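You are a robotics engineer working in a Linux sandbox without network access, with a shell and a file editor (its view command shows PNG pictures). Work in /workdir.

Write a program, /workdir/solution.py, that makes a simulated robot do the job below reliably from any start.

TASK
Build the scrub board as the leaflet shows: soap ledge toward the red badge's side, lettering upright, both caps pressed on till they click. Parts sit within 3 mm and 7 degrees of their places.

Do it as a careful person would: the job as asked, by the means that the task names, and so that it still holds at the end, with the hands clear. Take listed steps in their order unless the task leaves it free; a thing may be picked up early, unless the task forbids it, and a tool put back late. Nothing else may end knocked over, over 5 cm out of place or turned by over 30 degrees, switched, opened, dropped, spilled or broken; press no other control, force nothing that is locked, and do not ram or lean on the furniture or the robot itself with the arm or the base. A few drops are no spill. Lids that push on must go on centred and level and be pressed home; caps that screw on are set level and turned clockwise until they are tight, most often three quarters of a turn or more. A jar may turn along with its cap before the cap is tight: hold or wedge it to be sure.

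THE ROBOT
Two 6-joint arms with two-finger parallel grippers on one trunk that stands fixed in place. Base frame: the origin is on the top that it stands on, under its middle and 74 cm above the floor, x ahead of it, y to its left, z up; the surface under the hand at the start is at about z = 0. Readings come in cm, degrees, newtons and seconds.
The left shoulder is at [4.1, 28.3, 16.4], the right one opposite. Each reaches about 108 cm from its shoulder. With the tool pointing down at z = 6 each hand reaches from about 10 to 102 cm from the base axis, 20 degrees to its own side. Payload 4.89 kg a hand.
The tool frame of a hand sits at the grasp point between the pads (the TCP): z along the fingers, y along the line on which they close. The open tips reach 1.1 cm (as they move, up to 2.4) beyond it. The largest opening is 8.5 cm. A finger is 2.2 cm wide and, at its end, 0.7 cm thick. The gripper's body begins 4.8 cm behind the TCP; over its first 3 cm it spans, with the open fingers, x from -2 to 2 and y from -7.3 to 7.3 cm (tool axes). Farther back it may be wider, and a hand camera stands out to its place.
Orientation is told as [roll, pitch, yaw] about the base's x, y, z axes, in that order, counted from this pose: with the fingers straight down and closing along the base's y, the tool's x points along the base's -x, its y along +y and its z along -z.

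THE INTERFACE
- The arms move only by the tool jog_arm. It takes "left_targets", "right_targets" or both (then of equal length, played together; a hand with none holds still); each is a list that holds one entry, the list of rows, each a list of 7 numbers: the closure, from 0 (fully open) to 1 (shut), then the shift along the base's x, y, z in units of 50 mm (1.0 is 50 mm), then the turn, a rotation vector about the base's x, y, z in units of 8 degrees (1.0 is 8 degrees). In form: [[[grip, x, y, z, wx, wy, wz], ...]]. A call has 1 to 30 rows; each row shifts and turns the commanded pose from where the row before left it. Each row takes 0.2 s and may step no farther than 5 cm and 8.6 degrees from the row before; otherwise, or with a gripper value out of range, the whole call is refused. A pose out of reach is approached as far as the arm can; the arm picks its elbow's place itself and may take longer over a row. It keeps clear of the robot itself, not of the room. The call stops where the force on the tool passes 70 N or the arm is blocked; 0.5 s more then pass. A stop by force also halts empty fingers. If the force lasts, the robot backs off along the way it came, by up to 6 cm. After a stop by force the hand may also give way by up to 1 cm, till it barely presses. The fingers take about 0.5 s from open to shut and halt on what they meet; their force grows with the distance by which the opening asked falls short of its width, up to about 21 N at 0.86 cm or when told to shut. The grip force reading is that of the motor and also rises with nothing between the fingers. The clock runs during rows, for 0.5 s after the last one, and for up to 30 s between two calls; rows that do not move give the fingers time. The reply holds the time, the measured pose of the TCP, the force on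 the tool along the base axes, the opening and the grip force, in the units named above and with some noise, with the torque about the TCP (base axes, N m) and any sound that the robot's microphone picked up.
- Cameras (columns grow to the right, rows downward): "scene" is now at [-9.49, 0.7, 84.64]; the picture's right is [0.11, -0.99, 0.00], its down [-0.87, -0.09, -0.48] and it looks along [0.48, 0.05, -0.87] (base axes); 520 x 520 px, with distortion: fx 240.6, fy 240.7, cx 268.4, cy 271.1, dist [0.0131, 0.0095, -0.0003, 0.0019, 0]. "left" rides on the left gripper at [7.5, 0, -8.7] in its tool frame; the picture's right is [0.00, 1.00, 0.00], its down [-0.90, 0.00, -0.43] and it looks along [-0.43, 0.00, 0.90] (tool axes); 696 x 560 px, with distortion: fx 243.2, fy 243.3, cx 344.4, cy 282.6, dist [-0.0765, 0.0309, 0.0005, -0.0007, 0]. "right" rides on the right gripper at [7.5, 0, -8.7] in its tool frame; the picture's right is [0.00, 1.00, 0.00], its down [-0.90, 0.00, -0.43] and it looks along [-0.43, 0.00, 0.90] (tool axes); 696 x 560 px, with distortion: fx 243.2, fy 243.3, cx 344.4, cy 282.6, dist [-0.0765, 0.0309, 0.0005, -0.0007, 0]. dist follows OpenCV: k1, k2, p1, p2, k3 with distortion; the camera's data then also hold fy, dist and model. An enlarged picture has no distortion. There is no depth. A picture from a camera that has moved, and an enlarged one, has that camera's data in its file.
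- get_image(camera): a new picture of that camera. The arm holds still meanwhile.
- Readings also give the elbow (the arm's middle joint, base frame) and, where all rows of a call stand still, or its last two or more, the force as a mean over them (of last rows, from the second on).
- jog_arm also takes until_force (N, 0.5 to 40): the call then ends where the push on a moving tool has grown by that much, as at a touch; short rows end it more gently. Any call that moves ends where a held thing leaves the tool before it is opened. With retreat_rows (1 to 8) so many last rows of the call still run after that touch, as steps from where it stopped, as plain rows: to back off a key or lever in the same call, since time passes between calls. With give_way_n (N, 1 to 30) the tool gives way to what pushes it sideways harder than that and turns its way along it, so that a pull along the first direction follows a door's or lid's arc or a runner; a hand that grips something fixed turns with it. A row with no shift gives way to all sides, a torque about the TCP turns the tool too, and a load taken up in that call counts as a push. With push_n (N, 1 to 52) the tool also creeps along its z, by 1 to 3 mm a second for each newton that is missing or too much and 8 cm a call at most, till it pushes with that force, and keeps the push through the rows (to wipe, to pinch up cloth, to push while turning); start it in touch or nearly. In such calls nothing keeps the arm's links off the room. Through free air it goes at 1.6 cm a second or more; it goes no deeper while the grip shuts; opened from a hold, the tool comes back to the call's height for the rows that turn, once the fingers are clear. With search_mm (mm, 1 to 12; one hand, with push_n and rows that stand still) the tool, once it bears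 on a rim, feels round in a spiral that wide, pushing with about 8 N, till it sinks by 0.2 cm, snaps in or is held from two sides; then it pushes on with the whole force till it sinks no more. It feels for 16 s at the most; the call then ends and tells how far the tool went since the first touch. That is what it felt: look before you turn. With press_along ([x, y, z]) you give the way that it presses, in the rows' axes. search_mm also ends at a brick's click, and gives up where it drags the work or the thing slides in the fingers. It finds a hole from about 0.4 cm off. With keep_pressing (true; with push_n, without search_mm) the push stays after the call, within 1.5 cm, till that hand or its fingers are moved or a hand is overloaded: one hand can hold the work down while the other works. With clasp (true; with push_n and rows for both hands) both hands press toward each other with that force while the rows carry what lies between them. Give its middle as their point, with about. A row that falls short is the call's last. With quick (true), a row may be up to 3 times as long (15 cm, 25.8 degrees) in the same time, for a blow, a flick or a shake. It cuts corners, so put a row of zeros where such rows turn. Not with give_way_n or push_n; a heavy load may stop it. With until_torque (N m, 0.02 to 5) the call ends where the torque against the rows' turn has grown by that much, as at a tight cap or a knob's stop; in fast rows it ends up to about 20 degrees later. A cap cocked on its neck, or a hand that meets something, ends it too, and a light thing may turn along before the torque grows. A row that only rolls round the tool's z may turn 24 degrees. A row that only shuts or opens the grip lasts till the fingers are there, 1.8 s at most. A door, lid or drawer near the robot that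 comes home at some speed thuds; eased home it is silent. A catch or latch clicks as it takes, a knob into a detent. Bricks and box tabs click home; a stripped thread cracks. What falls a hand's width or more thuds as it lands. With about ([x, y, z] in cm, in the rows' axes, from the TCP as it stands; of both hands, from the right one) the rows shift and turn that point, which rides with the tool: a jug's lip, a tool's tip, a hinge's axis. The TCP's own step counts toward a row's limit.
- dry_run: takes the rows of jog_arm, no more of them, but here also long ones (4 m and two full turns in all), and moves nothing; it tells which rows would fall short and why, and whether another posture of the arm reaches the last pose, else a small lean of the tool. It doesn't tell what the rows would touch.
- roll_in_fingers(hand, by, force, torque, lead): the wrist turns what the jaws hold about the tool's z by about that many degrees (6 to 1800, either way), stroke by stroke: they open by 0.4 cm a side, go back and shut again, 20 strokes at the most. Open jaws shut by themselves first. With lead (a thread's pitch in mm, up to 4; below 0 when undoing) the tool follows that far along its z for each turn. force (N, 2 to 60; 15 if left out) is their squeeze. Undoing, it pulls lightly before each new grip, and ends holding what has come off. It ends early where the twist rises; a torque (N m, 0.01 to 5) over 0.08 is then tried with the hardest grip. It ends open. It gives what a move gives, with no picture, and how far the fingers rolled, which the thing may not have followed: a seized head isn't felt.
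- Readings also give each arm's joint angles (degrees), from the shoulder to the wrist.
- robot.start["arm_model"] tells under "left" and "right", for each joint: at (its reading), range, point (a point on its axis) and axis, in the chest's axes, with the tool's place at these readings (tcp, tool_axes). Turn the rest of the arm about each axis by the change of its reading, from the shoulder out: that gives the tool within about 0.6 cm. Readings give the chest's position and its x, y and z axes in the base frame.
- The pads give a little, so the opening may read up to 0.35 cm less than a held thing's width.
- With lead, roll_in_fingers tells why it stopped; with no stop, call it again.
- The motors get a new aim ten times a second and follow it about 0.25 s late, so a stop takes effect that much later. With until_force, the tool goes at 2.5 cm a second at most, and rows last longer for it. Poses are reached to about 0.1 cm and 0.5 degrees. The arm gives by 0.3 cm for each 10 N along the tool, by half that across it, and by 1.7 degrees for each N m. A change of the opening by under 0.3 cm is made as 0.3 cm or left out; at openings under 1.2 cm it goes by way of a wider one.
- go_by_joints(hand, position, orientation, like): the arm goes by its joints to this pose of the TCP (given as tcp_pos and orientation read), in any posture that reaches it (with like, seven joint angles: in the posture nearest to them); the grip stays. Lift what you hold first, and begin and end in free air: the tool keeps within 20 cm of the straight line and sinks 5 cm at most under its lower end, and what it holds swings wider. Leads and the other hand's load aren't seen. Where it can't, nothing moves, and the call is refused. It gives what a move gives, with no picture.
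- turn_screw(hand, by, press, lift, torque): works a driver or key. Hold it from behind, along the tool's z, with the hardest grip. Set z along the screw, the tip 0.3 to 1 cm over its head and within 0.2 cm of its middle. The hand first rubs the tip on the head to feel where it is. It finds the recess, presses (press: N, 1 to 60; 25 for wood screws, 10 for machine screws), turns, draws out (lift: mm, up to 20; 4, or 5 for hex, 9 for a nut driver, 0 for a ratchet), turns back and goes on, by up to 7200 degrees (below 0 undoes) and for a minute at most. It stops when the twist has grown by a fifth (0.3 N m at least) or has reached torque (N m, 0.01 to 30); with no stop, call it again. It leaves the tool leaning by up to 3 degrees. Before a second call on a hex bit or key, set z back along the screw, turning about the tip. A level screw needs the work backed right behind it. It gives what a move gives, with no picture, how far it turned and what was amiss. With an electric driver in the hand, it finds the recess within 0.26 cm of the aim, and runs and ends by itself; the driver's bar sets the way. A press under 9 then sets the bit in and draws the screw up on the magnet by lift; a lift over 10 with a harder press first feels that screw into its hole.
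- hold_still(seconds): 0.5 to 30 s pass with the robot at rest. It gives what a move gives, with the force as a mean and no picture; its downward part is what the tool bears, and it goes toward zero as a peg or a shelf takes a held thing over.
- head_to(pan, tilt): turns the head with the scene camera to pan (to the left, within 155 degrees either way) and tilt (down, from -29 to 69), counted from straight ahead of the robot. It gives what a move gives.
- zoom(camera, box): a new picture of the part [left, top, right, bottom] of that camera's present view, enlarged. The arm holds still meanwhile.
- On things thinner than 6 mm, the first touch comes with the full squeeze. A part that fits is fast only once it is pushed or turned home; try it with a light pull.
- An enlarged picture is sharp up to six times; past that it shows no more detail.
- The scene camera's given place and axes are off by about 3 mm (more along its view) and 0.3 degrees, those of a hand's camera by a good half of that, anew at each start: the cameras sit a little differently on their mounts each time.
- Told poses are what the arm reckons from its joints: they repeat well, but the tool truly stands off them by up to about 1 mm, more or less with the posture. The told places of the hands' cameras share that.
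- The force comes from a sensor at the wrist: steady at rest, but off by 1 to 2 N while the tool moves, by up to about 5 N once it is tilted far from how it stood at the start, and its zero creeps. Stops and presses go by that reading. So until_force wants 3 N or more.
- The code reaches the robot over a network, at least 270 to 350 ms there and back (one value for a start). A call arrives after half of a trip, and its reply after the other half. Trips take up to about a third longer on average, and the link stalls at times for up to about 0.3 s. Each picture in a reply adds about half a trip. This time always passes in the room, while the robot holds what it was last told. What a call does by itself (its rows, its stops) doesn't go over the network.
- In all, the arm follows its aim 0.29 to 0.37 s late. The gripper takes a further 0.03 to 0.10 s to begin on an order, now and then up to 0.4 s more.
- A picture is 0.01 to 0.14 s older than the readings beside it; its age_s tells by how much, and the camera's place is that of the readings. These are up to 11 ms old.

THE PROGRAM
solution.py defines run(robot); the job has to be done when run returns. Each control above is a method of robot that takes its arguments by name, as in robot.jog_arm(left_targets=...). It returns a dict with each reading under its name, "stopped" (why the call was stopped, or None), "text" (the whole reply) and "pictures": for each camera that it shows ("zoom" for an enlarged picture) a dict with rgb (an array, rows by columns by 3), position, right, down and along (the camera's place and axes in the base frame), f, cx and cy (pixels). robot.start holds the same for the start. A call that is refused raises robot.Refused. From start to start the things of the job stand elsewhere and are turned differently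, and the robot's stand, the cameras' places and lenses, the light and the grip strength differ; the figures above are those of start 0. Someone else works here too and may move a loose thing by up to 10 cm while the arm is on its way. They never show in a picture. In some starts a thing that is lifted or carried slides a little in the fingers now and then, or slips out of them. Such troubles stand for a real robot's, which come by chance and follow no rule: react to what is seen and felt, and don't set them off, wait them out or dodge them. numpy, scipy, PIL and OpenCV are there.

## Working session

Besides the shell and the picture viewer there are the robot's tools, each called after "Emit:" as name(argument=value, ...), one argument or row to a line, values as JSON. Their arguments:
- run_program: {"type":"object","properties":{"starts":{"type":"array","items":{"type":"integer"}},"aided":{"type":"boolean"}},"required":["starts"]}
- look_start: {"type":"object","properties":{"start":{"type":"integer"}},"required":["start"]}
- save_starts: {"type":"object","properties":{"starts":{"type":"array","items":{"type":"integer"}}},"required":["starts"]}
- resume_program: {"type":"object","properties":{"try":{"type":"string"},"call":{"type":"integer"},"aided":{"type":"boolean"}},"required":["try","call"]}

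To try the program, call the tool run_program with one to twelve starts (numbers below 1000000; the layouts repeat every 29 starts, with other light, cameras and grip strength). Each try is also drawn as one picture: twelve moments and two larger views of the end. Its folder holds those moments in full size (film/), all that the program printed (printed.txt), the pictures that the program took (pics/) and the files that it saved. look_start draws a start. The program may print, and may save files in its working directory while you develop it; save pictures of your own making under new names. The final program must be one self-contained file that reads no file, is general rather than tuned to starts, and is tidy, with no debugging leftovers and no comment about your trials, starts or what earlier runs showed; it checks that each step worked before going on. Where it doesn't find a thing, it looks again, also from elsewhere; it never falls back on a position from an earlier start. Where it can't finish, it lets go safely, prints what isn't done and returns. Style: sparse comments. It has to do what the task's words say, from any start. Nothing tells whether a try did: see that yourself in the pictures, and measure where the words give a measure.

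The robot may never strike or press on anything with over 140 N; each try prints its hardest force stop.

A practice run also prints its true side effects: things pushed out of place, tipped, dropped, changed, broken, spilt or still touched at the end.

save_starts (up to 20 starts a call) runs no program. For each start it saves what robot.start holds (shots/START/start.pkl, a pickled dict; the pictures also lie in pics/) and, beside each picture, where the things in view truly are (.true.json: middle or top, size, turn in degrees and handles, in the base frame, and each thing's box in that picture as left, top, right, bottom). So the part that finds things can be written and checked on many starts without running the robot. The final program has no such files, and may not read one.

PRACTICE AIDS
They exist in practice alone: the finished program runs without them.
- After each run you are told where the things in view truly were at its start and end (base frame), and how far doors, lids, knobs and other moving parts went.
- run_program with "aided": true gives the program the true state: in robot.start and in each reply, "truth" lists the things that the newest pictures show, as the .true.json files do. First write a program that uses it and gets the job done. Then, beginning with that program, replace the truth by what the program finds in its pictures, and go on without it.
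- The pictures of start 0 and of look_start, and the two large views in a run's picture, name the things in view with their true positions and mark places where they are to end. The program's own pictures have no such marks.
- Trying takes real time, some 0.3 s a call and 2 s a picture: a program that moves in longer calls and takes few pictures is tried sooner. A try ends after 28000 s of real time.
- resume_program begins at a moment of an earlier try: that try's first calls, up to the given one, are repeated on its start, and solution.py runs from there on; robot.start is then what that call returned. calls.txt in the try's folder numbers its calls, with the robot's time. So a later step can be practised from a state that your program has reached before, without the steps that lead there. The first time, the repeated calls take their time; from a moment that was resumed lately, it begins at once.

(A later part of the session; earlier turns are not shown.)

```bash
cd /workdir; cat > tab2.py <<'E'
import json,sys,pickle,glob
for s in map(int,sys.argv[1:]):
    th={}
    for c in ['scene','left','right']:
        for t in json.load(open(f'shots/{s}/pics/000_{c}.true.json'))['things']:
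            th[(t['name'],tuple(t['centre']))]=t
    d=pickle.load(open(f'shots/{s}/start.pkl','rb'))
    print('==',s,'cam',d['pictures']['scene']['position'],'head' if 'head pan, tilt' in d else '')
    out=[]
    for k in sorted(th):
        t=th[k]
        if t['centre'][2]>50: continue
        n={'scrub board frame':'FRAME','scrub board leaflet':'leaflet','scrubber parts board':'board','dowel cap':'cap','wooden slat':'W','zinc slat':'Z','soap ledge':'ledge','head panel':'panel','crown rail':'rail'}.get(t['name'],t['name'])
        out.append('%s(%.1f,%.1f,%.1f y%d%s)'%(n,*t['centre'],t['yaw'],' t%d'%t['tilt'] if t['tilt'] else ''))
    print(' '.join(out))
E
python3 tab2.py $(seq 10 31)
```

```text
== 10 cam [-9.62  0.88 84.54] head
black peg(55.7,64.0,0.8 y-82) rail(17.9,6.1,1.5 y-82 t16) cap(42.1,10.4,2.0 y-53) cap(49.2,18.3,1.1 y-31 t180) panel(42.8,29.6,3.1 y-89) FRAME(32.0,7.3,14.0 y-89) leaflet(58.7,-22.6,13.3 y-92) board(32.0,7.3,0.9 y-89) ledge(40.6,-14.8,1.9 y-89) W(26.4,29.5,1.9 y-89) W(32.6,-14.9,1.9 y-89) W(37.2,29.6,1.9 y-89) Z(21.2,33.4,1.9 y-85) Z(21.4,-15.0,1.9 y-89) Z(27.0,-14.9,1.9 y-89) Z(31.5,36.8,1.9 y96)
== 11 cam [-3.72 46.08 96.36] 
rail(20.5,0.2,1.3 y-133 t4) cap(32.0,5.9,2.0 y-89) cap(49.6,9.9,2.0 y-38) panel(48.2,23.1,3.1 y-89) FRAME(37.7,3.1,14.0 y-89) leaflet(63.9,-24.2,13.3 y-90) board(37.7,3.1,0.9 y-89) ledge(46.5,-19.0,1.9 y-89) W(31.8,32.3,1.9 y-94) W(38.5,-19.1,1.9 y-89) W(42.6,25.4,1.9 y-89) Z(19.8,22.0,1.6 y-38 t5) Z(27.3,-19.4,1.9 y-89) Z(32.9,-19.3,1.9 y-89) Z(37.2,31.1,1.9 y-87)
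== 12 cam [ -7.5   73.37 122.85] 
rail(17.1,1.5,1.3 y-177 t3) cap(30.6,1.4,2.0 y-91) cap(51.0,-15.8,1.1 y97 t88) folded orange t-shirt(35.1,64.0,3.1 y-89) panel(47.5,26.3,3.1 y-91) FRAME(36.2,4.3,14.0 y-91) ledge(44.3,-18.0,1.9 y-91) W(33.2,24.8,1.9 y85) W(36.3,-17.9,1.9 y-91) W(41.9,26.4,1.9 y-91) Z(17.0,30.4,1.5 y-157 t4) Z(25.1,-17.8,1.9 y-91) Z(30.7,-17.8,1.9 y-91) Z(36.5,26.5,1.9 y-91)
== 13 cam [-14.31  72.72  49.19] 
rail(17.2,5.1,0.7 y-105) cap(31.5,11.0,2.0 y-90) cap(51.7,-5.6,1.1 y-85 t88) panel(55.0,10.1,1.0 y108 t102) FRAME(37.1,8.0,14.0 y-90) leaflet(63.6,-23.0,13.3 y-90) board(37.1,8.0,0.9 y-90) ledge(45.4,-14.2,1.9 y-90) W(31.7,30.2,1.9 y-90) W(37.5,-14.2,1.9 y-90) W(44.2,31.3,1.9 y-92) Z(19.9,24.4,1.6 y3 t4) Z(26.3,-14.2,1.9 y-90) Z(31.9,-14.2,1.9 y-90) Z(37.1,30.2,1.9 y-90)
== 14 cam [-5.77 86.58 54.9 ] 
rail(16.1,8.9,0.7 y64) cap(34.8,15.2,2.0 y-176) cap(43.5,27.6,2.0 y101) panel(48.5,35.6,3.1 y-89) FRAME(50.9,15.7,13.6 y-176 t3) leaflet(63.2,-17.2,13.3 y-91) board(37.8,13.2,0.9 y-89) ledge(46.4,-8.9,1.9 y-89) W(31.9,37.1,1.9 y-110) W(38.5,-9.0,1.9 y-89) W(43.3,39.1,1.9 y-102) Z(16.6,28.9,1.0 y-65) Z(27.3,-9.2,1.9 y-89) Z(32.9,-9.1,1.9 y-89) Z(37.8,42.7,1.9 y92)
== 15 cam [-1.69 70.85 69.26] 
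rail(17.6,-6.6,0.7 y75) cap(30.1,-3.3,2.0 y-180) cap(31.5,6.0,2.0 y-90) panel(48.1,25.2,3.1 y-90) FRAME(47.7,5.7,13.6 y-163 t3) leaflet(63.4,-30.2,13.3 y-94) board(37.1,3.0,0.9 y-90) ledge(45.4,-19.2,1.9 y-90) W(31.2,27.8,1.9 y84) W(37.5,-19.2,1.9 y-90) W(42.5,25.2,1.9 y-90) Z(16.9,28.9,1.0 y118) Z(26.3,-19.2,1.9 y-90) Z(31.9,-19.2,1.9 y-90) Z(37.1,25.2,1.9 y-90)
== 16 cam [-9.3   0.83 84.84] head
rail(15.7,-2.5,0.7 y104) cap(31.9,-0.1,2.0 y-90) cap(50.7,-0.8,2.0 y-64) panel(53.6,27.7,1.2 y-128 t94) FRAME(37.5,2.9,14.0 y-90) board(37.5,2.9,0.9 y-90) ledge(45.9,-19.2,1.9 y-90) W(31.9,25.1,1.9 y-90) W(38.0,-19.3,1.9 y-90) W(42.7,25.2,1.9 y-90) Z(17.2,18.7,1.0 y85) Z(26.8,-19.3,1.9 y-90) Z(32.4,-19.3,1.9 y-90) Z(37.2,28.8,1.9 y106)
== 17 cam [-9.88  1.12 84.33] head
rail(24.6,2.2,1.6 y-89) cap(31.5,0.0,2.0 y-90) cap(48.9,1.6,2.0 y49) panel(48.1,25.2,3.1 y-90) FRAME(37.1,3.0,14.0 y-90) leaflet(63.0,-26.6,13.3 y-88) board(37.1,3.0,0.9 y-90) ledge(45.4,-19.2,1.9 y-90) W(31.2,30.7,1.9 y-79) W(37.5,-19.2,1.9 y-90) W(42.5,25.2,1.9 y-90) Z(25.3,32.5,1.9 y89) Z(26.3,-19.2,1.9 y-90) Z(31.9,-19.2,1.9 y-90) Z(37.2,31.0,1.9 y104)
== 18 cam [ -2.33 -14.37 114.06] 
black peg(55.7,64.0,0.8 y-82) rail(19.5,6.0,1.6 y-100) cap(26.5,5.0,2.0 y-90) cap(26.5,11.0,2.0 y-90) panel(43.1,30.2,3.1 y-90) FRAME(32.1,8.0,14.0 y-90) leaflet(59.9,-26.6,13.3 y-90) ledge(40.4,-14.2,1.9 y-90) W(27.2,37.3,1.9 y78) W(32.5,-14.2,1.9 y-90) W(47.2,13.7,1.0 y87) Z(21.3,-14.2,1.9 y-90) Z(21.3,30.2,1.9 y-90) Z(26.9,-14.2,1.9 y-90) Z(32.1,30.2,1.9 y-90)
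== 19 cam [-9.45  0.76 84.69] head
rail(22.4,1.3,1.4 y81 t12) cap(31.5,0.0,2.0 y-90) cap(50.2,-0.6,2.0 y85) panel(52.0,20.0,2.9 y46 t8) FRAME(37.1,3.0,14.0 y-90) ledge(45.4,-19.2,1.9 y-90) W(31.7,25.2,1.9 y-90) W(37.5,-19.2,1.9 y-90) W(40.0,30.0,1.9 y92) Z(19.0,21.7,1.6 y9 t4) Z(26.3,-19.2,1.9 y-90) Z(31.9,-19.2,1.9 y-90) Z(37.1,25.2,1.9 y-90)
== 20 cam [-10.05   1.17  84.19] head
rail(14.5,2.0,1.6 y-88) cap(36.5,3.3,2.0 y-90) cap(42.6,-14.8,1.2 y-148 t141) panel(42.6,17.9,0.6 y-99 t90) FRAME(25.5,2.3,14.0 y-88) leaflet(53.8,-28.4,13.3 y-88) ledge(34.5,-19.6,1.9 y-88) W(19.4,24.3,1.9 y-88) W(26.6,-19.9,1.9 y-88) W(30.2,24.7,1.9 y-88) Z(9.5,26.5,1.7 y39 t6) Z(15.4,-20.2,1.9 y-88) Z(21.0,-20.0,1.9 y-88) Z(24.7,34.0,1.9 y93)
== 21 cam [-10.24   1.02  84.02] head
black peg(50.7,59.0,0.8 y-82) rail(12.4,1.1,1.5 y-89 t25) cap(20.6,6.4,2.0 y-88) cap(39.0,4.6,2.0 y-147) panel(41.6,26.8,1.5 y-52 t90) FRAME(26.3,3.6,14.0 y-88) leaflet(54.0,-24.9,13.3 y-90) ledge(35.6,-18.2,1.9 y-88) teal peg(50.7,65.5,0.8 y-96) W(19.7,29.6,1.9 y111) W(27.7,-18.6,1.9 y-88) W(30.8,26.0,1.9 y-88) Z(4.3,21.7,1.0 y-113) Z(16.5,-19.0,1.9 y-88) Z(22.1,-18.8,1.9 y-88) Z(25.4,25.8,1.9 y-88)
== 22 cam [  3.98 -19.12 107.36] 
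black peg(55.7,64.0,0.8 y-82) rail(21.1,8.0,1.6 y-90) cap(43.3,14.6,2.0 y-92) cap(43.9,-3.2,2.0 y42) panel(43.1,30.2,3.1 y-90) FRAME(32.1,8.0,14.0 y-90) leaflet(57.2,-18.9,13.3 y-89) ledge(40.4,-14.2,1.9 y-90) W(26.7,30.2,1.9 y-90) W(32.5,-14.2,1.9 y-90) W(38.1,27.9,1.9 y-104) Z(10.3,22.3,1.0 y150) Z(21.3,-14.2,1.9 y-90) Z(26.9,-14.2,1.9 y-90) Z(32.1,30.2,1.9 y-90)
== 23 cam [-15.16 100.62  88.25] 
rail(13.0,-5.5,0.7 y-68) cap(16.3,10.2,1.1 y-105 t90) cap(42.0,6.8,2.0 y-178) panel(45.5,32.9,3.1 y95) FRAME(32.1,8.0,14.0 y-90) leaflet(59.5,-25.1,13.3 y-91) board(32.1,8.0,0.9 y-90) ledge(40.4,-14.2,1.9 y-90) W(26.7,30.2,1.9 y-90) W(32.5,-14.2,1.9 y-90) W(38.6,33.6,1.9 y-76) Z(17.9,23.5,1.8 y-117 t12) Z(21.3,-14.2,1.9 y-90) Z(26.9,-14.2,1.9 y-90) Z(32.1,30.2,1.9 y-90)
== 24 cam [-10.01   1.18  84.23] head
rail(11.8,-5.2,0.7 y-107) cap(17.1,11.6,1.1 y-98 t88) cap(45.2,-10.3,2.0 y-112) panel(46.5,16.1,3.0 y-140 t8) FRAME(32.1,8.0,14.0 y-90) leaflet(59.3,-21.4,13.3 y-88) ledge(40.4,-14.2,1.9 y-90) W(17.6,20.5,1.8 y-179 t6) W(32.5,-14.2,1.9 y-90) W(42.6,31.6,1.9 y129) Z(15.6,27.4,1.7 y14 t5) Z(21.3,-14.2,1.9 y-90) Z(26.9,-14.2,1.9 y-90) Z(32.1,30.2,1.9 y-90)
== 25 cam [ -3.98  43.14 102.8 ] 
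rail(15.7,-3.8,0.7 y67) cap(31.5,0.0,2.0 y-90) cap(31.5,6.0,2.0 y-90) panel(53.6,22.6,0.6 y84 t90) FRAME(46.8,5.1,13.6 y2 t3) leaflet(63.1,-33.5,13.3 y-90) board(37.1,3.0,0.9 y-90) ledge(45.4,-19.2,1.9 y-90) W(31.7,25.2,1.9 y-90) W(37.5,-19.2,1.9 y-90) W(42.5,25.2,1.9 y-90) Z(19.8,29.5,1.0 y-90) Z(26.3,-19.2,1.9 y-90) Z(28.8,34.7,1.9 y-91) Z(31.9,-19.2,1.9 y-90)
== 26 cam [-15.63 111.66  52.41] 
rail(26.1,3.0,1.6 y-90) cap(31.5,6.0,2.0 y-90) cap(49.7,-8.5,2.0 y-167) panel(54.3,28.4,0.6 y-96 t90) FRAME(37.1,3.0,14.0 y-90) board(37.1,3.0,0.9 y-90) ledge(45.4,-19.2,1.9 y-90) W(31.7,25.2,1.9 y-90) W(37.5,-19.2,1.9 y-90) W(42.7,29.8,1.9 y-105) Z(26.1,26.6,1.9 y98) Z(26.3,-19.2,1.9 y-90) Z(31.9,-19.2,1.9 y-90) Z(37.1,25.2,1.9 y-90)
== 27 cam [  7.65  -9.11 114.96] 
black peg(60.7,59.0,0.8 y-82) rail(16.1,-6.9,1.2 y-50 t3) cap(31.5,0.0,2.0 y-90) cap(31.5,6.0,2.0 y-90) panel(46.6,5.7,3.1 y-93) FRAME(37.1,3.0,14.0 y-90) leaflet(64.4,-30.0,13.3 y-90) ledge(45.4,-19.2,1.9 y-90) W(30.5,32.2,1.9 y74) W(37.5,-19.2,1.9 y-90) W(41.2,29.9,1.9 y95) Z(16.9,31.5,1.0 y-125) Z(26.3,-19.2,1.9 y-90) Z(31.9,-19.2,1.9 y-90) Z(37.1,25.2,1.9 y-90)
== 28 cam [-10.37  67.76 121.79] 
rail(18.2,-4.9,0.7 y-83) cap(27.3,3.8,2.0 y-92) cap(47.9,3.5,2.0 y3) panel(48.1,25.2,3.1 y-90) FRAME(37.1,3.0,14.0 y-90) board(37.1,3.0,0.9 y-90) ledge(45.4,-19.2,1.9 y-90) W(31.7,25.2,1.9 y-90) W(37.5,-19.2,1.9 y-90) W(42.7,27.5,1.9 y-96) Z(25.8,30.4,1.9 y66) Z(26.3,-19.2,1.9 y-90) Z(31.9,-19.2,1.9 y-90) Z(37.1,25.2,1.9 y-90)
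== 29 cam [ 4.84 85.37 43.78] 
rail(19.4,-1.3,1.3 y-44 t4) cap(45.9,2.4,2.0 y-104) cap(52.0,4.7,1.4 y43 t29) panel(48.1,25.2,3.1 y-90) FRAME(37.1,3.0,14.0 y-90) board(37.1,3.0,0.9 y-90) ledge(45.4,-19.2,1.9 y-90) W(31.0,30.8,1.9 y63) W(37.5,-19.2,1.9 y-90) W(42.5,25.2,1.9 y-90) Z(17.3,17.4,1.0 y-92) Z(26.3,-19.2,1.9 y-90) Z(31.9,-19.2,1.9 y-90) Z(37.1,25.2,1.9 y-90)
== 30 cam [ -0.96  19.31 107.02] 
rail(26.1,13.0,1.6 y-90) cap(48.8,9.8,2.0 y24) cap(48.9,14.7,2.0 y56) panel(54.5,31.2,1.1 y108 t96) FRAME(37.1,13.0,14.0 y-90) leaflet(62.5,-12.7,13.3 y-91) board(37.1,13.0,0.9 y-90) ledge(45.4,-9.2,1.9 y-90) W(33.1,44.5,1.9 y-92) W(37.5,-9.2,1.9 y-90) W(42.5,35.2,1.9 y-90) Z(24.7,41.7,1.9 y-74) Z(26.3,-9.2,1.9 y-90) Z(31.9,-9.2,1.9 y-90) Z(37.1,35.2,1.9 y-90)
== 31 cam [ 3.7  90.24 50.04] 
rail(26.1,8.0,1.6 y-90) cap(31.5,5.0,2.0 y-90) cap(31.5,11.0,2.0 y-90) panel(46.6,34.8,3.1 y-32) FRAME(37.1,8.0,14.0 y-90) leaflet(64.1,-21.6,13.3 y-91) board(37.1,8.0,0.9 y-90) ledge(45.4,-14.2,1.9 y-90) W(30.1,38.9,1.9 y-63) W(37.5,-14.2,1.9 y-90) W(50.5,10.2,1.9 y129) Z(19.4,23.6,1.0 y85) Z(26.3,-14.2,1.9 y-90) Z(31.9,-14.2,1.9 y-90) Z(37.1,30.2,1.9 y-90)
```

```bash
cd /workdir; cat > mont.py <<'E'
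import sys,pickle,numpy as np,cv2
def mont(ims,cols,out,size=None):
    h=max(i.shape[0] for i in ims); w=max(i.shape[1] for i in ims)
    rows=(len(ims)+cols-1)//cols
    M=np.zeros((rows*h,cols*w,3),np.uint8)
    for k,i in enumerate(ims):
        M[k//cols*h:k//cols*h+i.shape[0],k%cols*w:k%cols*w+i.shape[1]]=i
    if size: M=cv2.resize(M,None,fx=size,fy=size,interpolation=cv2.INTER_AREA)
    cv2.imwrite(out,M[...,::-1])
if __name__=='__main__':
    cam=sys.argv[1]; ims=[]
    for s in sys.argv[3:]:
        d=pickle.load(open(f'shots/{s}/start.pkl','rb'))
        im=np.ascontiguousarray(d['pictures'][cam]['rgb']).copy()
        cv2.putText(im,s,(5,25),0,0.9,(255,255,0),2)
        ims.append(im)
    mont(ims,3,sys.argv[2])
E
mkdir -p tmp; python3 mont.py scene tmp/a.png 3 4 5 13 14 21 25 26 29; python3 mont.py right tmp/b.png 5 14 20 21 25 15
```

```text
(no output)
```

View /workdir/tmp/a.png

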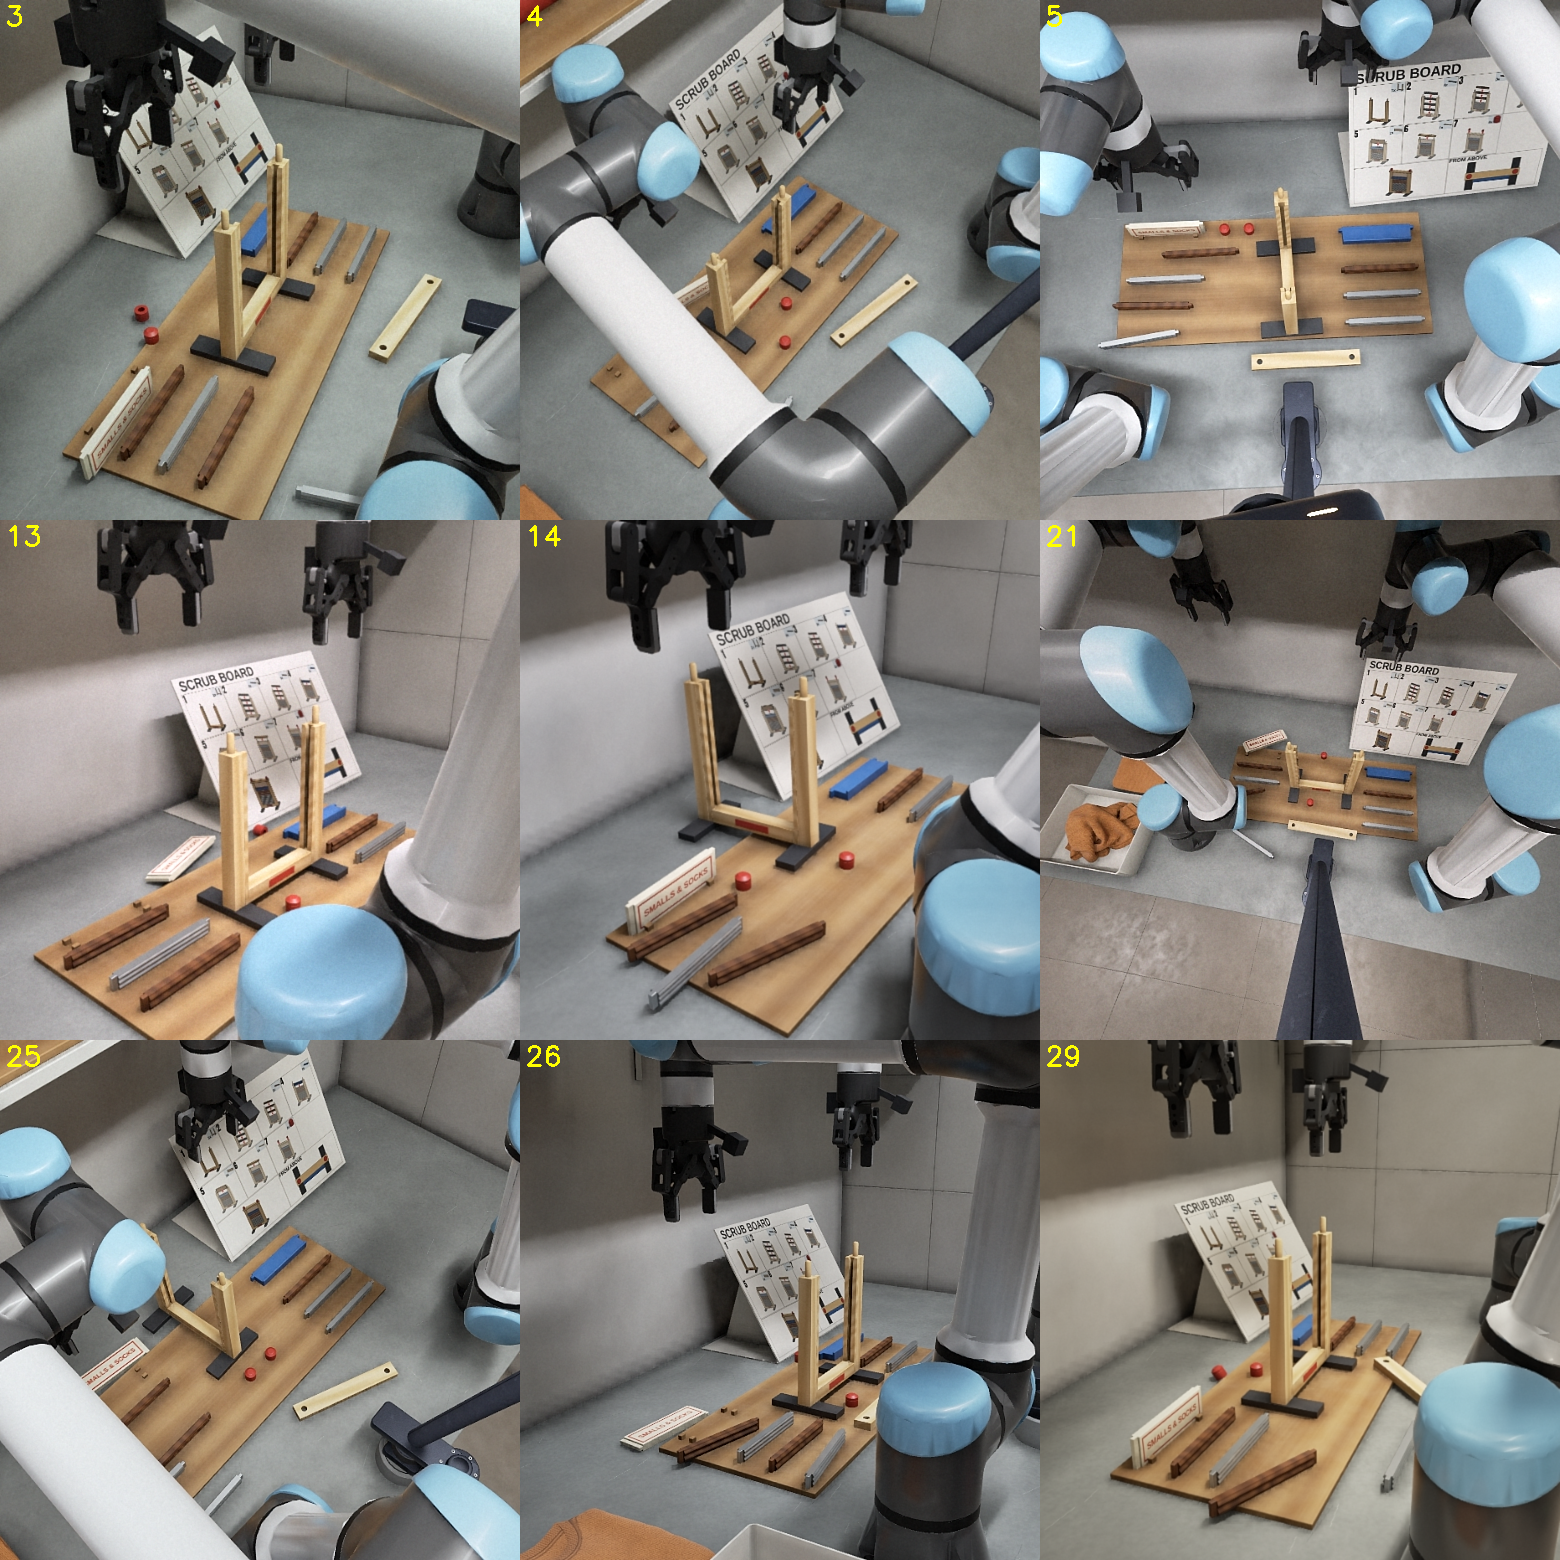

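View /workdir/tmp/b.png

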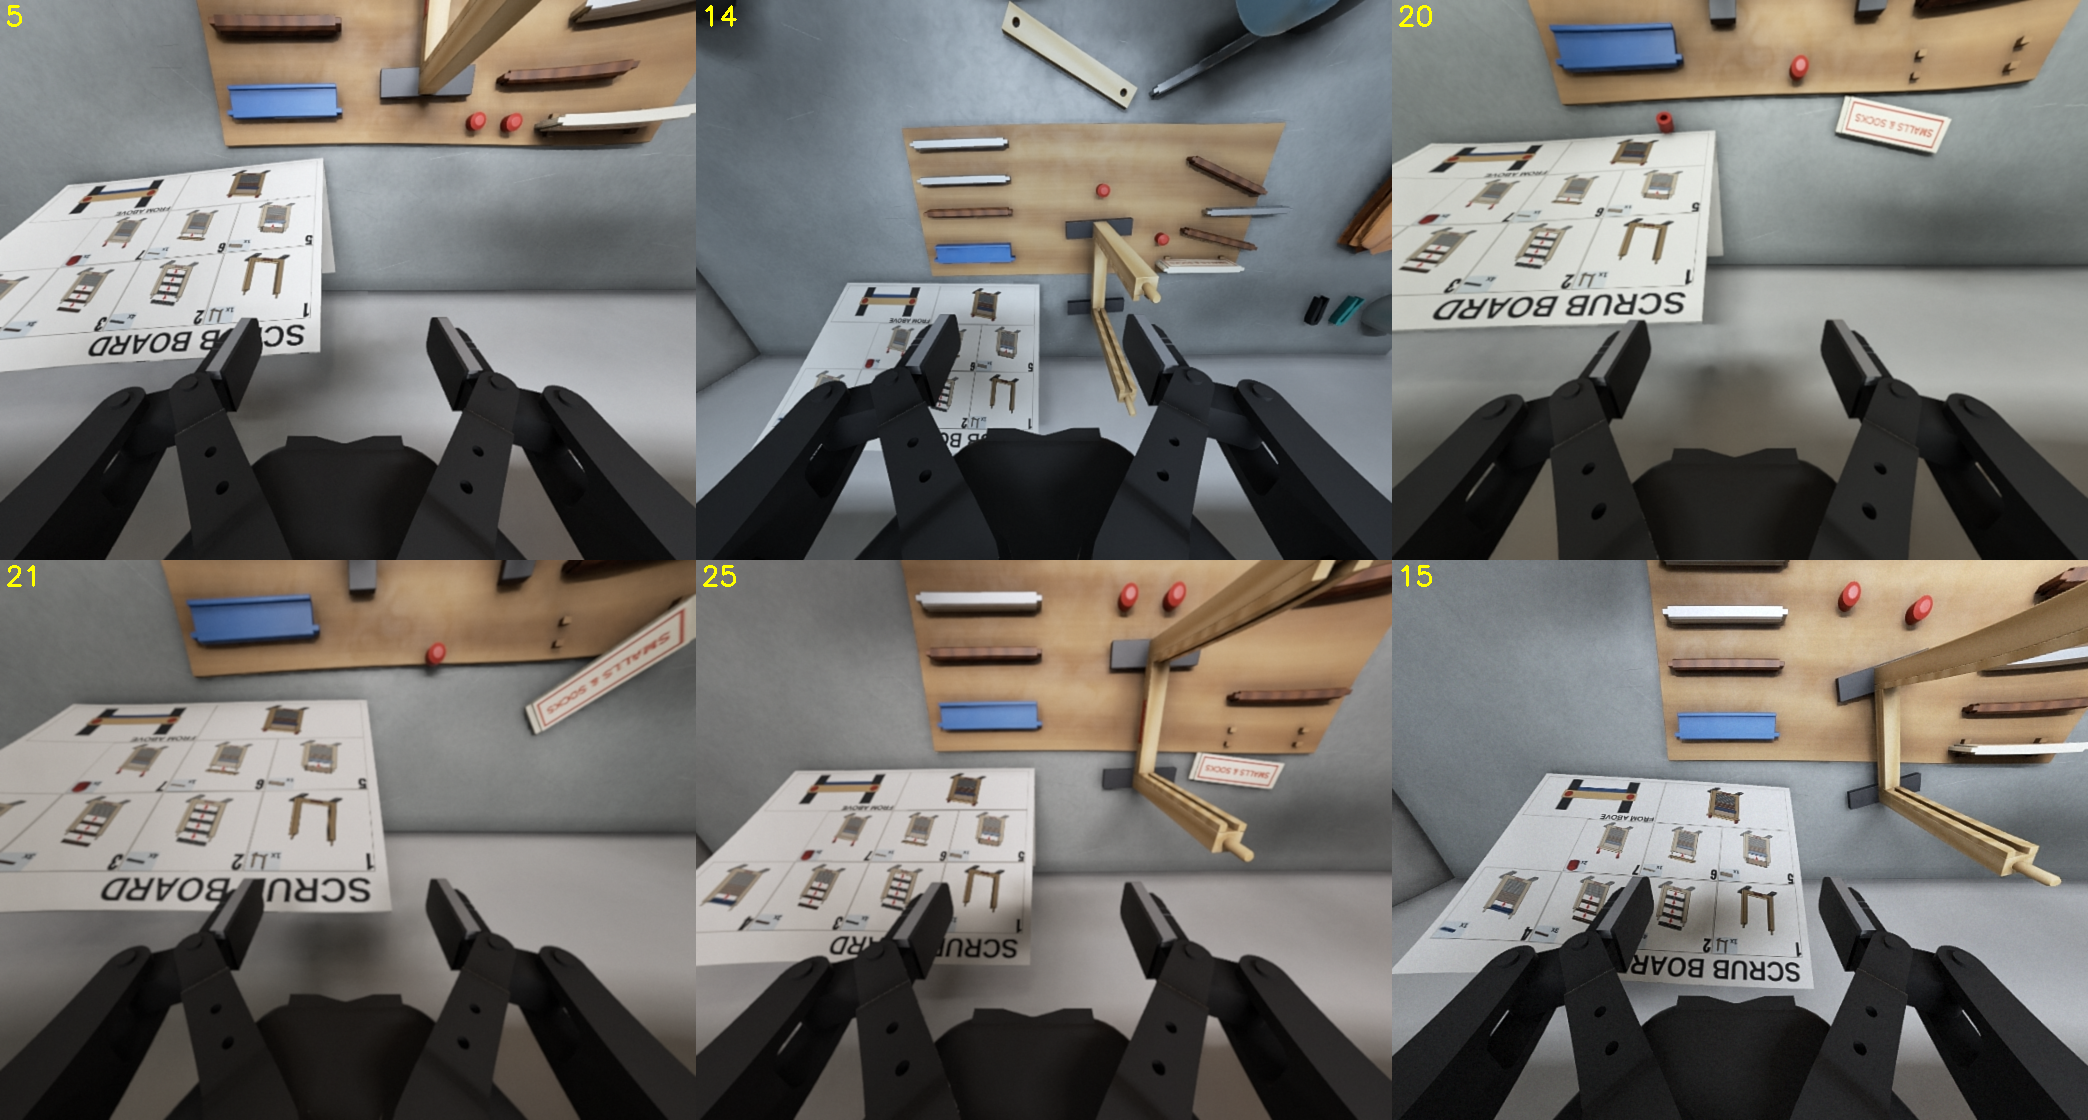

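```bash
cd /workdir; mkdir -p dev; cat > dev/lib0.py <<'E'
import numpy as np, cv2, pickle, math
from scipy.spatial.transform import Rotation as Rot
R0=np.diag([-1.,1,-1])
def rpy(o): return Rot.from_euler('xyz',o,degrees=True).as_matrix()@R0
class Bot:
    def __init__(s,robot):
        s.r=robot; s.last=robot.start; s.g={'left':0.,'right':0.}
    def pos(s,h): return np.array(s.last[h+'_tcp_pos'],float)
    def rot(s,h): return rpy(s.last[h+'_orientation'])
    def rows(s,h,p,R=None,g=None,step=4.5,astep=8):
        p0,Ra=s.pos(h),s.rot(h)
        if R is None: R=Ra
        if g is None: g=s.g[h]
        d=np.array(p,float)-p0; w=Rot.from_matrix(R@Ra.T).as_rotvec(degrees=True)
        n=max(1,math.ceil(np.linalg.norm(d)/step),math.ceil(np.linalg.norm(w)/astep))
        s.g[h]=g
        return [[g,*(d/n/5),*(w/n/8)]]*n
    def go(s,h,p,R=None,g=None,step=4.5,astep=8,**k):
        rows=s.rows(h,p,R,g,step,astep)
        for i in range(0,len(rows),30):
            s.last=s.r.jog_arm(**{h+'_targets':[[list(map(float,r)) for r in rows[i:i+30]]]},**k)
            if s.last['stopped']: print('STOP',s.last['stopped']); break
        return s.last
def save(name,pic):
    cv2.imwrite(name+'.png',np.asarray(pic['rgb'])[...,::-1]); pickle.dump(pic,open(name+'.pkl','wb'))
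E
cat dev/lib0.py > solution.py; cat >> solution.py <<'E'
def run(robot):
    b=Bot(robot)
    r=b.go('right',[44,-26,36],rpy([0,-10,0]))
    print(r['text']); print(r.keys(), r['pictures'].keys())
    r=robot.get_image(camera='right'); print(r['text']); save('L0',r['pictures']['right'])
    k=0
    for box in [(170,90,350,235),(340,90,520,235),(170,200,350,345),(340,200,520,345),(120,60,580,430)]:
        r=robot.zoom(camera='right',box=list(box)); k+=1; save('L%d'%k,r['pictures']['zoom'])
        print(r['text'], {a:v for a,v in r['pictures']['zoom'].items() if a!='rgb'}, r['pictures']['zoom']['rgb'].shape)
E
```

```text
(no output)
```

Emit:
run_program(
  starts=[0],
)

```text
start 0: the program ran to its end; ended at 5 s after 7 calls; force stops 0; side effects: none; picture: runs/004_start0/film.png
truly, at the start (base frame, cm): scrub board frame middle [37.1, 3.0, 14.0], turned -90.0 degrees; zinc slat middle [17.3, 17.4, 1.0], turned -92.0 degrees; zinc slat middle [31.9, -19.2, 1.9], turned -90.0 degrees; zinc slat middle [37.1, 25.2, 1.9], turned -90.0 degrees; zinc slat middle [26.3, -19.2, 1.9], turned -90.0 degrees; wooden slat middle [31.0, 30.8, 1.9], turned 63.0 degrees; wooden slat middle [37.5, -19.2, 1.9], turned -90.0 degrees; wooden slat middle [42.5, 25.2, 1.9], turned -90.0 degrees; soap ledge middle [45.4, -19.2, 1.9], turned -90.0 degrees; head panel middle [48.1, 25.2, 3.1], turned -90.0 degrees; crown rail middle [19.4, -1.3, 1.3], turned -44.0 degrees; dowel cap middle [45.9, 2.4, 2.0], turned -104.0 degrees; dowel cap middle [52.0, 4.7, 1.4], turned 43.0 degrees; scrap tray middle [60.0, 20.5, 70.4], turned -90.0 degrees; filter board middle [60.0, -2.0, 68.5], turned -90.0 degrees; filter head middle [60.0, -2.0, 77.2], turned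 -90.0 degrees
truly, at the end (base frame, cm): scrub board frame middle [37.1, 3.0, 14.0], turned -90.0 degrees; zinc slat middle [17.3, 17.4, 1.0], turned -92.0 degrees; zinc slat middle [31.9, -19.2, 1.9], turned -90.0 degrees; zinc slat middle [37.1, 25.2, 1.9], turned -90.0 degrees; zinc slat middle [26.3, -19.2, 1.9], turned -90.0 degrees; wooden slat middle [31.0, 30.8, 1.9], turned 63.0 degrees; wooden slat middle [37.5, -19.2, 1.9], turned -90.0 degrees; wooden slat middle [42.5, 25.2, 1.9], turned -90.0 degrees; soap ledge middle [45.4, -19.2, 1.9], turned -90.0 degrees; head panel middle [48.1, 25.2, 3.1], turned -90.0 degrees; crown rail middle [19.4, -1.3, 1.3], turned -44.0 degrees; dowel cap middle [45.9, 2.4, 2.0], turned -104.0 degrees; dowel cap middle [52.0, 4.7, 1.4], turned 43.0 degrees; scrap tray middle [60.0, 20.5, 70.4], turned -90.0 degrees; scrub board leaflet middle [63.3, -32.9, 13.3], turned -92.0 degrees; clogged cartridge middle [60.1, -22.1, 72.8], turned -69.0 degrees
, 0.0, 91.0, 76.5, 89.9, 7.9]
left_elbow: [-4.69, 42.78, 57.51]
right_tcp_pos: [43.96, -26.06, 36.0]
right_orientation: [0.4, -9.7, 0.1]
right_contact_force: [0.5, 0.0, 0.3]
right_ft_torque: [-0.02, 0.08, -0.01]
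right_grip_width: 8.51
right_grip_force: 0.1
right_joint angles: [4.0, -19.4, 0.0, 107.0, 97.3, 90.3, 3.8]
right_elbow: [-8.2, -42.3, 56.49]
right joints allow a turn about the tool's z of: [170.0, -180.0]
chest position: [0.01, -0.0, 16.41]
chest axes: [[1.0, 0.0, 0.0], [0.0, 1.0, 0.0], [0.0, 0.0, 1.0]]
head pan, tilt: [6.1, 61.0]
dict_keys(['stopped', 'text', 'time_s', 'left_tcp_pos', 'left_orientation', 'left_contact_force', 'left_ft_torque', 'left_grip_width', 'left_grip_force', 'left_joint angles', 'left_elbow', 'right_tcp_pos', 'right_orientation', 'right_contact_force', 'right_ft_torque', 'right_grip_width', 'right_grip_force', 'right_joint angles', 'right_elbow', "right joints allow a turn about the tool's z of", 'chest position', 'chest axes', 'head pan, tilt', 'pictures']) dict_keys([])
taken
3.64 times; it has an f, cx and cy of its own {'position': array([ 35.13, -26.09,  43.4 ]), 'right': array([-0.0027,  1.    ,  0.0038]), 'down': array([8.150e-01, 1.000e-04, 5.795e-01]), 'along': array([ 0.5795,  0.0047, -0.815 ]), 'f': 884.1, 'cx': 669.6, 'cy': 735.2, 'age_s': 0.032} (562, 696, 3)
3.63 times; it has an f, cx and cy of its own {'position': array([ 35.13, -26.09,  43.4 ]), 'right': array([-0.0028,  1.    ,  0.0039]), 'down': array([ 0.815 , -0.    ,  0.5795]), 'along': array([ 0.5795,  0.0048, -0.815 ]), 'f': 882.1, 'cx': 20.7, 'cy': 734.8, 'age_s': 0.022} (562, 696, 3)
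3.73 times; it has an f, cx and cy of its own {'position': array([ 35.13, -26.09,  43.4 ]), 'right': array([-0.0027,  1.    ,  0.0039]), 'down': array([ 0.815 , -0.    ,  0.5795]), 'along': array([ 0.5795,  0.0049, -0.815 ]), 'f': 906.6, 'cx': 674.6, 'cy': 320.7, 'age_s': 0.025} (562, 696, 3)
3.71 times; it has an f, cx and cy of its own {'position': array([ 35.13, -26.09,  43.4 ]), 'right': array([-0.0027,  1.    ,  0.0039]), 'down': array([ 0.815 , -0.    ,  0.5795]), 'along': array([ 0.5795,  0.0048, -0.815 ]), 'f': 903.4, 'cx': 16.3, 'cy': 320.5, 'age_s': 0.038} (562, 696, 3)
1.44 times; it has an f, cx and cy of its own {'position': array([ 35.13, -26.09,  43.4 ]), 'right': array([-0.0027,  1.    ,  0.0039]), 'down': array([ 0.815 , -0.    ,  0.5795]), 'along': array([ 0.5795,  0.0048, -0.815 ]), 'f': 350.8, 'cx': 338.6, 'cy': 337.6, 'age_s': 0.041} (562, 696, 3)
```

```bash
cd /workdir; ls -R runs/004_start0 | head -50; cat runs/004_start0/calls.txt; cat > m2.py <<'E'
import sys,cv2,numpy as np
from mont import mont
rot=sys.argv[1]=='r'; cols=int(sys.argv[2]); out=sys.argv[3]
ims=[]
for f in sys.argv[4:]:
    im=cv2.imread(f)[...,::-1]
    if rot: im=im[::-1,::-1]
    im=im.copy(); cv2.putText(im,f.split('/')[-1][:-4],(5,20),0,0.6,(255,255,0),2); ims.append(im)
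mont(ims,cols,out)
E
python3 m2.py r 3 tmp/a.png runs/004_start0/L{0,4,3,5,2,1}.png
```

```text
runs/004_start0:
L0.pkl
L0.png
L1.pkl
L1.png
L2.pkl
L2.png
L3.pkl
L3.png
L4.pkl
L4.png
L5.pkl
L5.png
calls.txt
film
film.png
pics
printed.txt
solution.py

runs/004_start0/film:
00_0s.png
01_0s.png
02_0s.png
03_0s.png
04_0s.png
05_0s.png
06_5s.png
07_5s.png
08_5s.png
09_5s.png
10_5s.png
11_5s.png

runs/004_start0/pics:
000_left.json
000_left.png
000_right.json
000_right.png
000_scene.json
000_scene.png
002_right.json
002_right.png
003_zoom.json
003_zoom.png
004_zoom.json
004_zoom.png
005_zoom.json
005_zoom.png
006_zoom.json
1 1.9 s jog_arm
2 2.2 s get_image
3 2.6 s zoom
4 3.1 s zoom
5 3.6 s zoom
6 4.1 s zoom
7 4.5 s zoom
```

View /workdir/tmp/a.png

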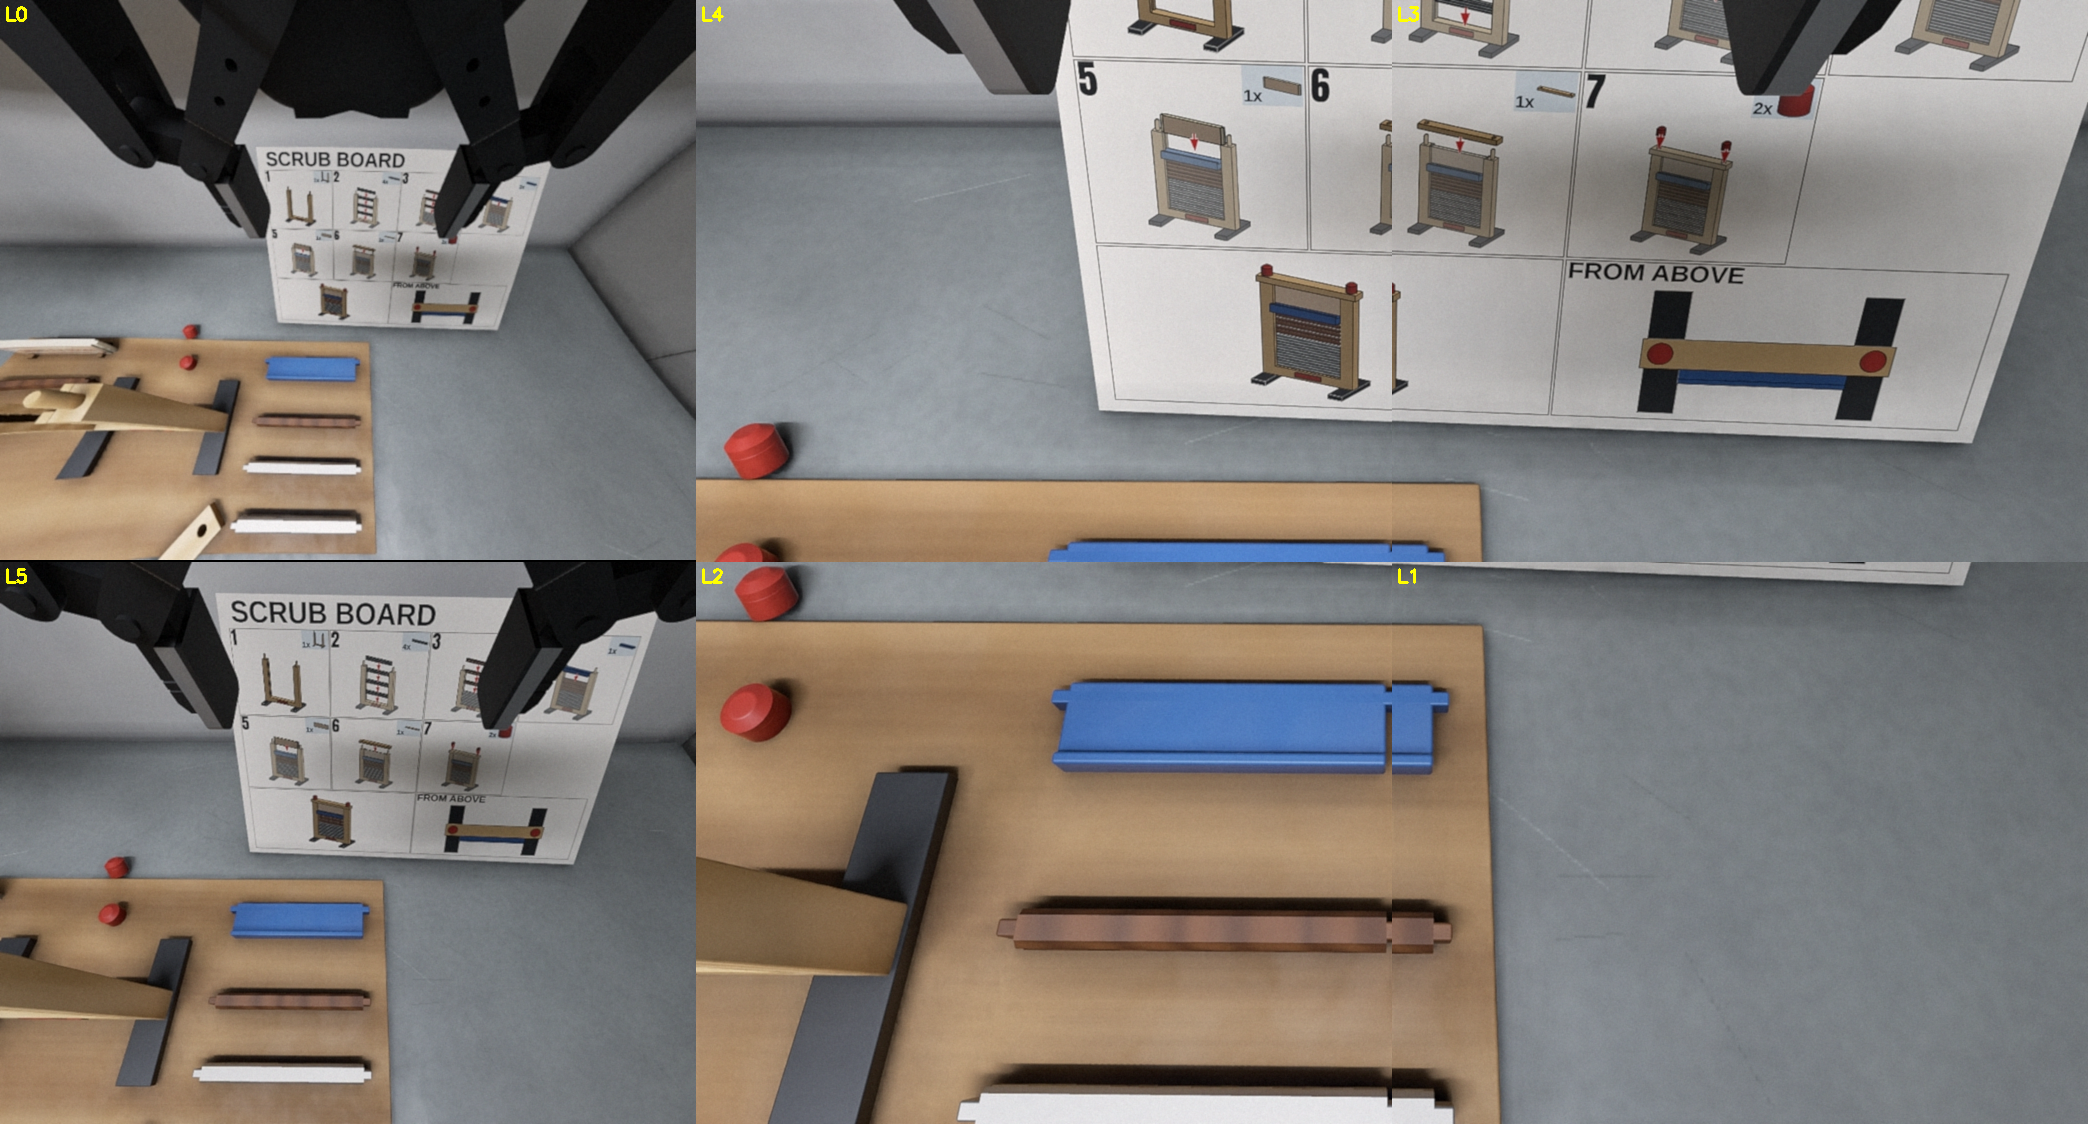

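```bash
cd /workdir; cat >> dev/lib0.py <<'E'
def project(pic,P):
    d=np.atleast_2d(P)-pic['position']
    x=d@pic['right']/(d@pic['along']); y=d@pic['down']/(d@pic['along'])
    if 'dist' in pic:
        k1,k2,p1,p2,k3=pic['dist']; r2=x*x+y*y; s=1+k1*r2+k2*r2*r2+k3*r2**3
        x,y=x*s+2*p1*x*y+p2*(r2+2*x*x), y*s+p1*(r2+2*y*y)+2*p2*x*y
    return np.stack([pic['f']*x+pic['cx'],pic.get('fy',pic['f'])*y+pic['cy']],-1)
def shot(b,h,name,pts=(),z=6):
    pic=b.r.get_image(camera=h)['pictures'][h]; save(name,pic)
    for i,P in enumerate(pts):
        u,v=project(pic,P)[0]; w,hh=348/z,280/z
        u=np.clip(u,w,696-w); v=np.clip(v,hh,560-hh)
        try:
            save('%s_%d'%(name,i),b.r.zoom(camera=h,box=[int(u-w),int(v-hh),int(u+w),int(v+hh)])['pictures']['zoom'])
        except Exception as e: print(e)
    return pic
E
cat dev/lib0.py > solution.py; cat >> solution.py <<'E'
def run(robot):
    b=Bot(robot)
    b.go('left',[35,40,42])
    b.go('right',[44,-33,40],rpy([0,-35,0]))
    shot(b,'right','A',[(64,y,z) for y in (-18,-28,-38,-48) for z in (19,)]+[(60,-18,11),(56,-22,4)],z=5)
    b.go('right',[36,-12,36],rpy([0,0,0]))
    b.go('right',[39,-3,34],rpy([0,0,0]))
    shot(b,'right','B',[(37.1,-6,25),(37.1,12,25),(37.1,3,4),(45.9,2.4,2)],z=4)
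    b.go('right',[37,3,36],rpy([0,0,90]))
    shot(b,'right','C',[(37.1,12,25),(37.1,12,15),(37.1,12,4)],z=4)
    b.go('right',[37,-12,38],rpy([0,0,0]))
    b.go('right',[22,-12,38],rpy([0,0,0]))
    b.go('right',[22,3,24],rpy([0,-40,0]))
    shot(b,'right','D',[(37.1,12,25),(37.1,-6,25),(37.1,3,3),(37.1,12,3),(37.1,-6,3)],z=4)
    b.go('right',[22,-20,30],rpy([0,0,0]))
    b.go('right',[36,-20,12],rpy([0,0,0]))
    shot(b,'right','E',[(31.9,-27,2),(31.9,-11.5,2),(37.5,-27,2),(45.4,-27,2),(45.4,-11.5,2)],z=5)
    b.go('right',[36,-30,15],rpy([0,0,0]))
    b.go('right',[38,-30,10],rpy([0,0,90]))
    shot(b,'right','F',[(31.9,-27,2),(37.5,-27,2),(45.4,-27,2)],z=5)
    b.go('right',[36,-30,35],rpy([0,0,0]))
    b.go('left',[38,28,14],rpy([0,-20,0]))
    shot(b,'left','G',[(48,25,3),(48,17.5,3),(48,33,3)],z=3)
E
```

```text
(no output)
```

Emit:
run_program(
  starts=[0],
)

```text
start 0: the program ran to its end; ended at 50 s after 50 calls; force stops 0; side effects: none; picture: runs/005_start0/film.png
truly, at the start (base frame, cm): scrub board frame middle [37.1, 3.0, 14.0], turned -90.0 degrees; zinc slat middle [17.3, 17.4, 1.0], turned -92.0 degrees; zinc slat middle [31.9, -19.2, 1.9], turned -90.0 degrees; zinc slat middle [37.1, 25.2, 1.9], turned -90.0 degrees; zinc slat middle [26.3, -19.2, 1.9], turned -90.0 degrees; wooden slat middle [31.0, 30.8, 1.9], turned 63.0 degrees; wooden slat middle [37.5, -19.2, 1.9], turned -90.0 degrees; wooden slat middle [42.5, 25.2, 1.9], turned -90.0 degrees; soap ledge middle [45.4, -19.2, 1.9], turned -90.0 degrees; head panel middle [48.1, 25.2, 3.1], turned -90.0 degrees; crown rail middle [19.4, -1.3, 1.3], turned -44.0 degrees; dowel cap middle [45.9, 2.4, 2.0], turned -104.0 degrees; dowel cap middle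 [52.0, 4.7, 1.4], turned 43.0 degrees; scrap tray middle [60.0, 20.5, 70.4], turned -90.0 degrees; filter board middle [60.0, -2.0, 68.5], turned -90.0 degrees; filter head middle [60.0, -2.0, 77.2], turned -90.0 degrees
truly, at the end (base frame, cm): scrub board frame middle [37.1, 3.0, 14.0], turned -90.0 degrees; zinc slat middle [17.3, 17.4, 1.0], turned -92.0 degrees; zinc slat middle [31.9, -19.2, 1.9], turned -90.0 degrees; zinc slat middle [37.1, 25.2, 1.9], turned -90.0 degrees; zinc slat middle [26.3, -19.2, 1.9], turned -90.0 degrees; wooden slat middle [31.0, 30.8, 1.9], turned 63.0 degrees; wooden slat middle [37.5, -19.2, 1.9], turned -90.0 degrees; wooden slat middle [42.5, 25.2, 1.9], turned -90.0 degrees; soap ledge middle [45.4, -19.2, 1.9], turned -90.0 degrees; head panel middle [48.1, 25.2, 3.1], turned -90.0 degrees; crown rail middle [19.4, -1.3, 1.3], turned -44.0 degrees; dowel cap middle [45.9, 2.4, 2.0], turned -104.0 degrees; dowel cap middle [52.0, 4.7, 1.4], turned 43.0 degrees; scrubber parts board middle [37.1, 3.0, 0.9], turned -90.0 degrees; folded orange t-shirt middle [35.1, 64.0, 3.1], turned -89.0 degrees; scrub board leaflet middle [63.3, -32.9, 13.3], turned -92.0 degrees
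```

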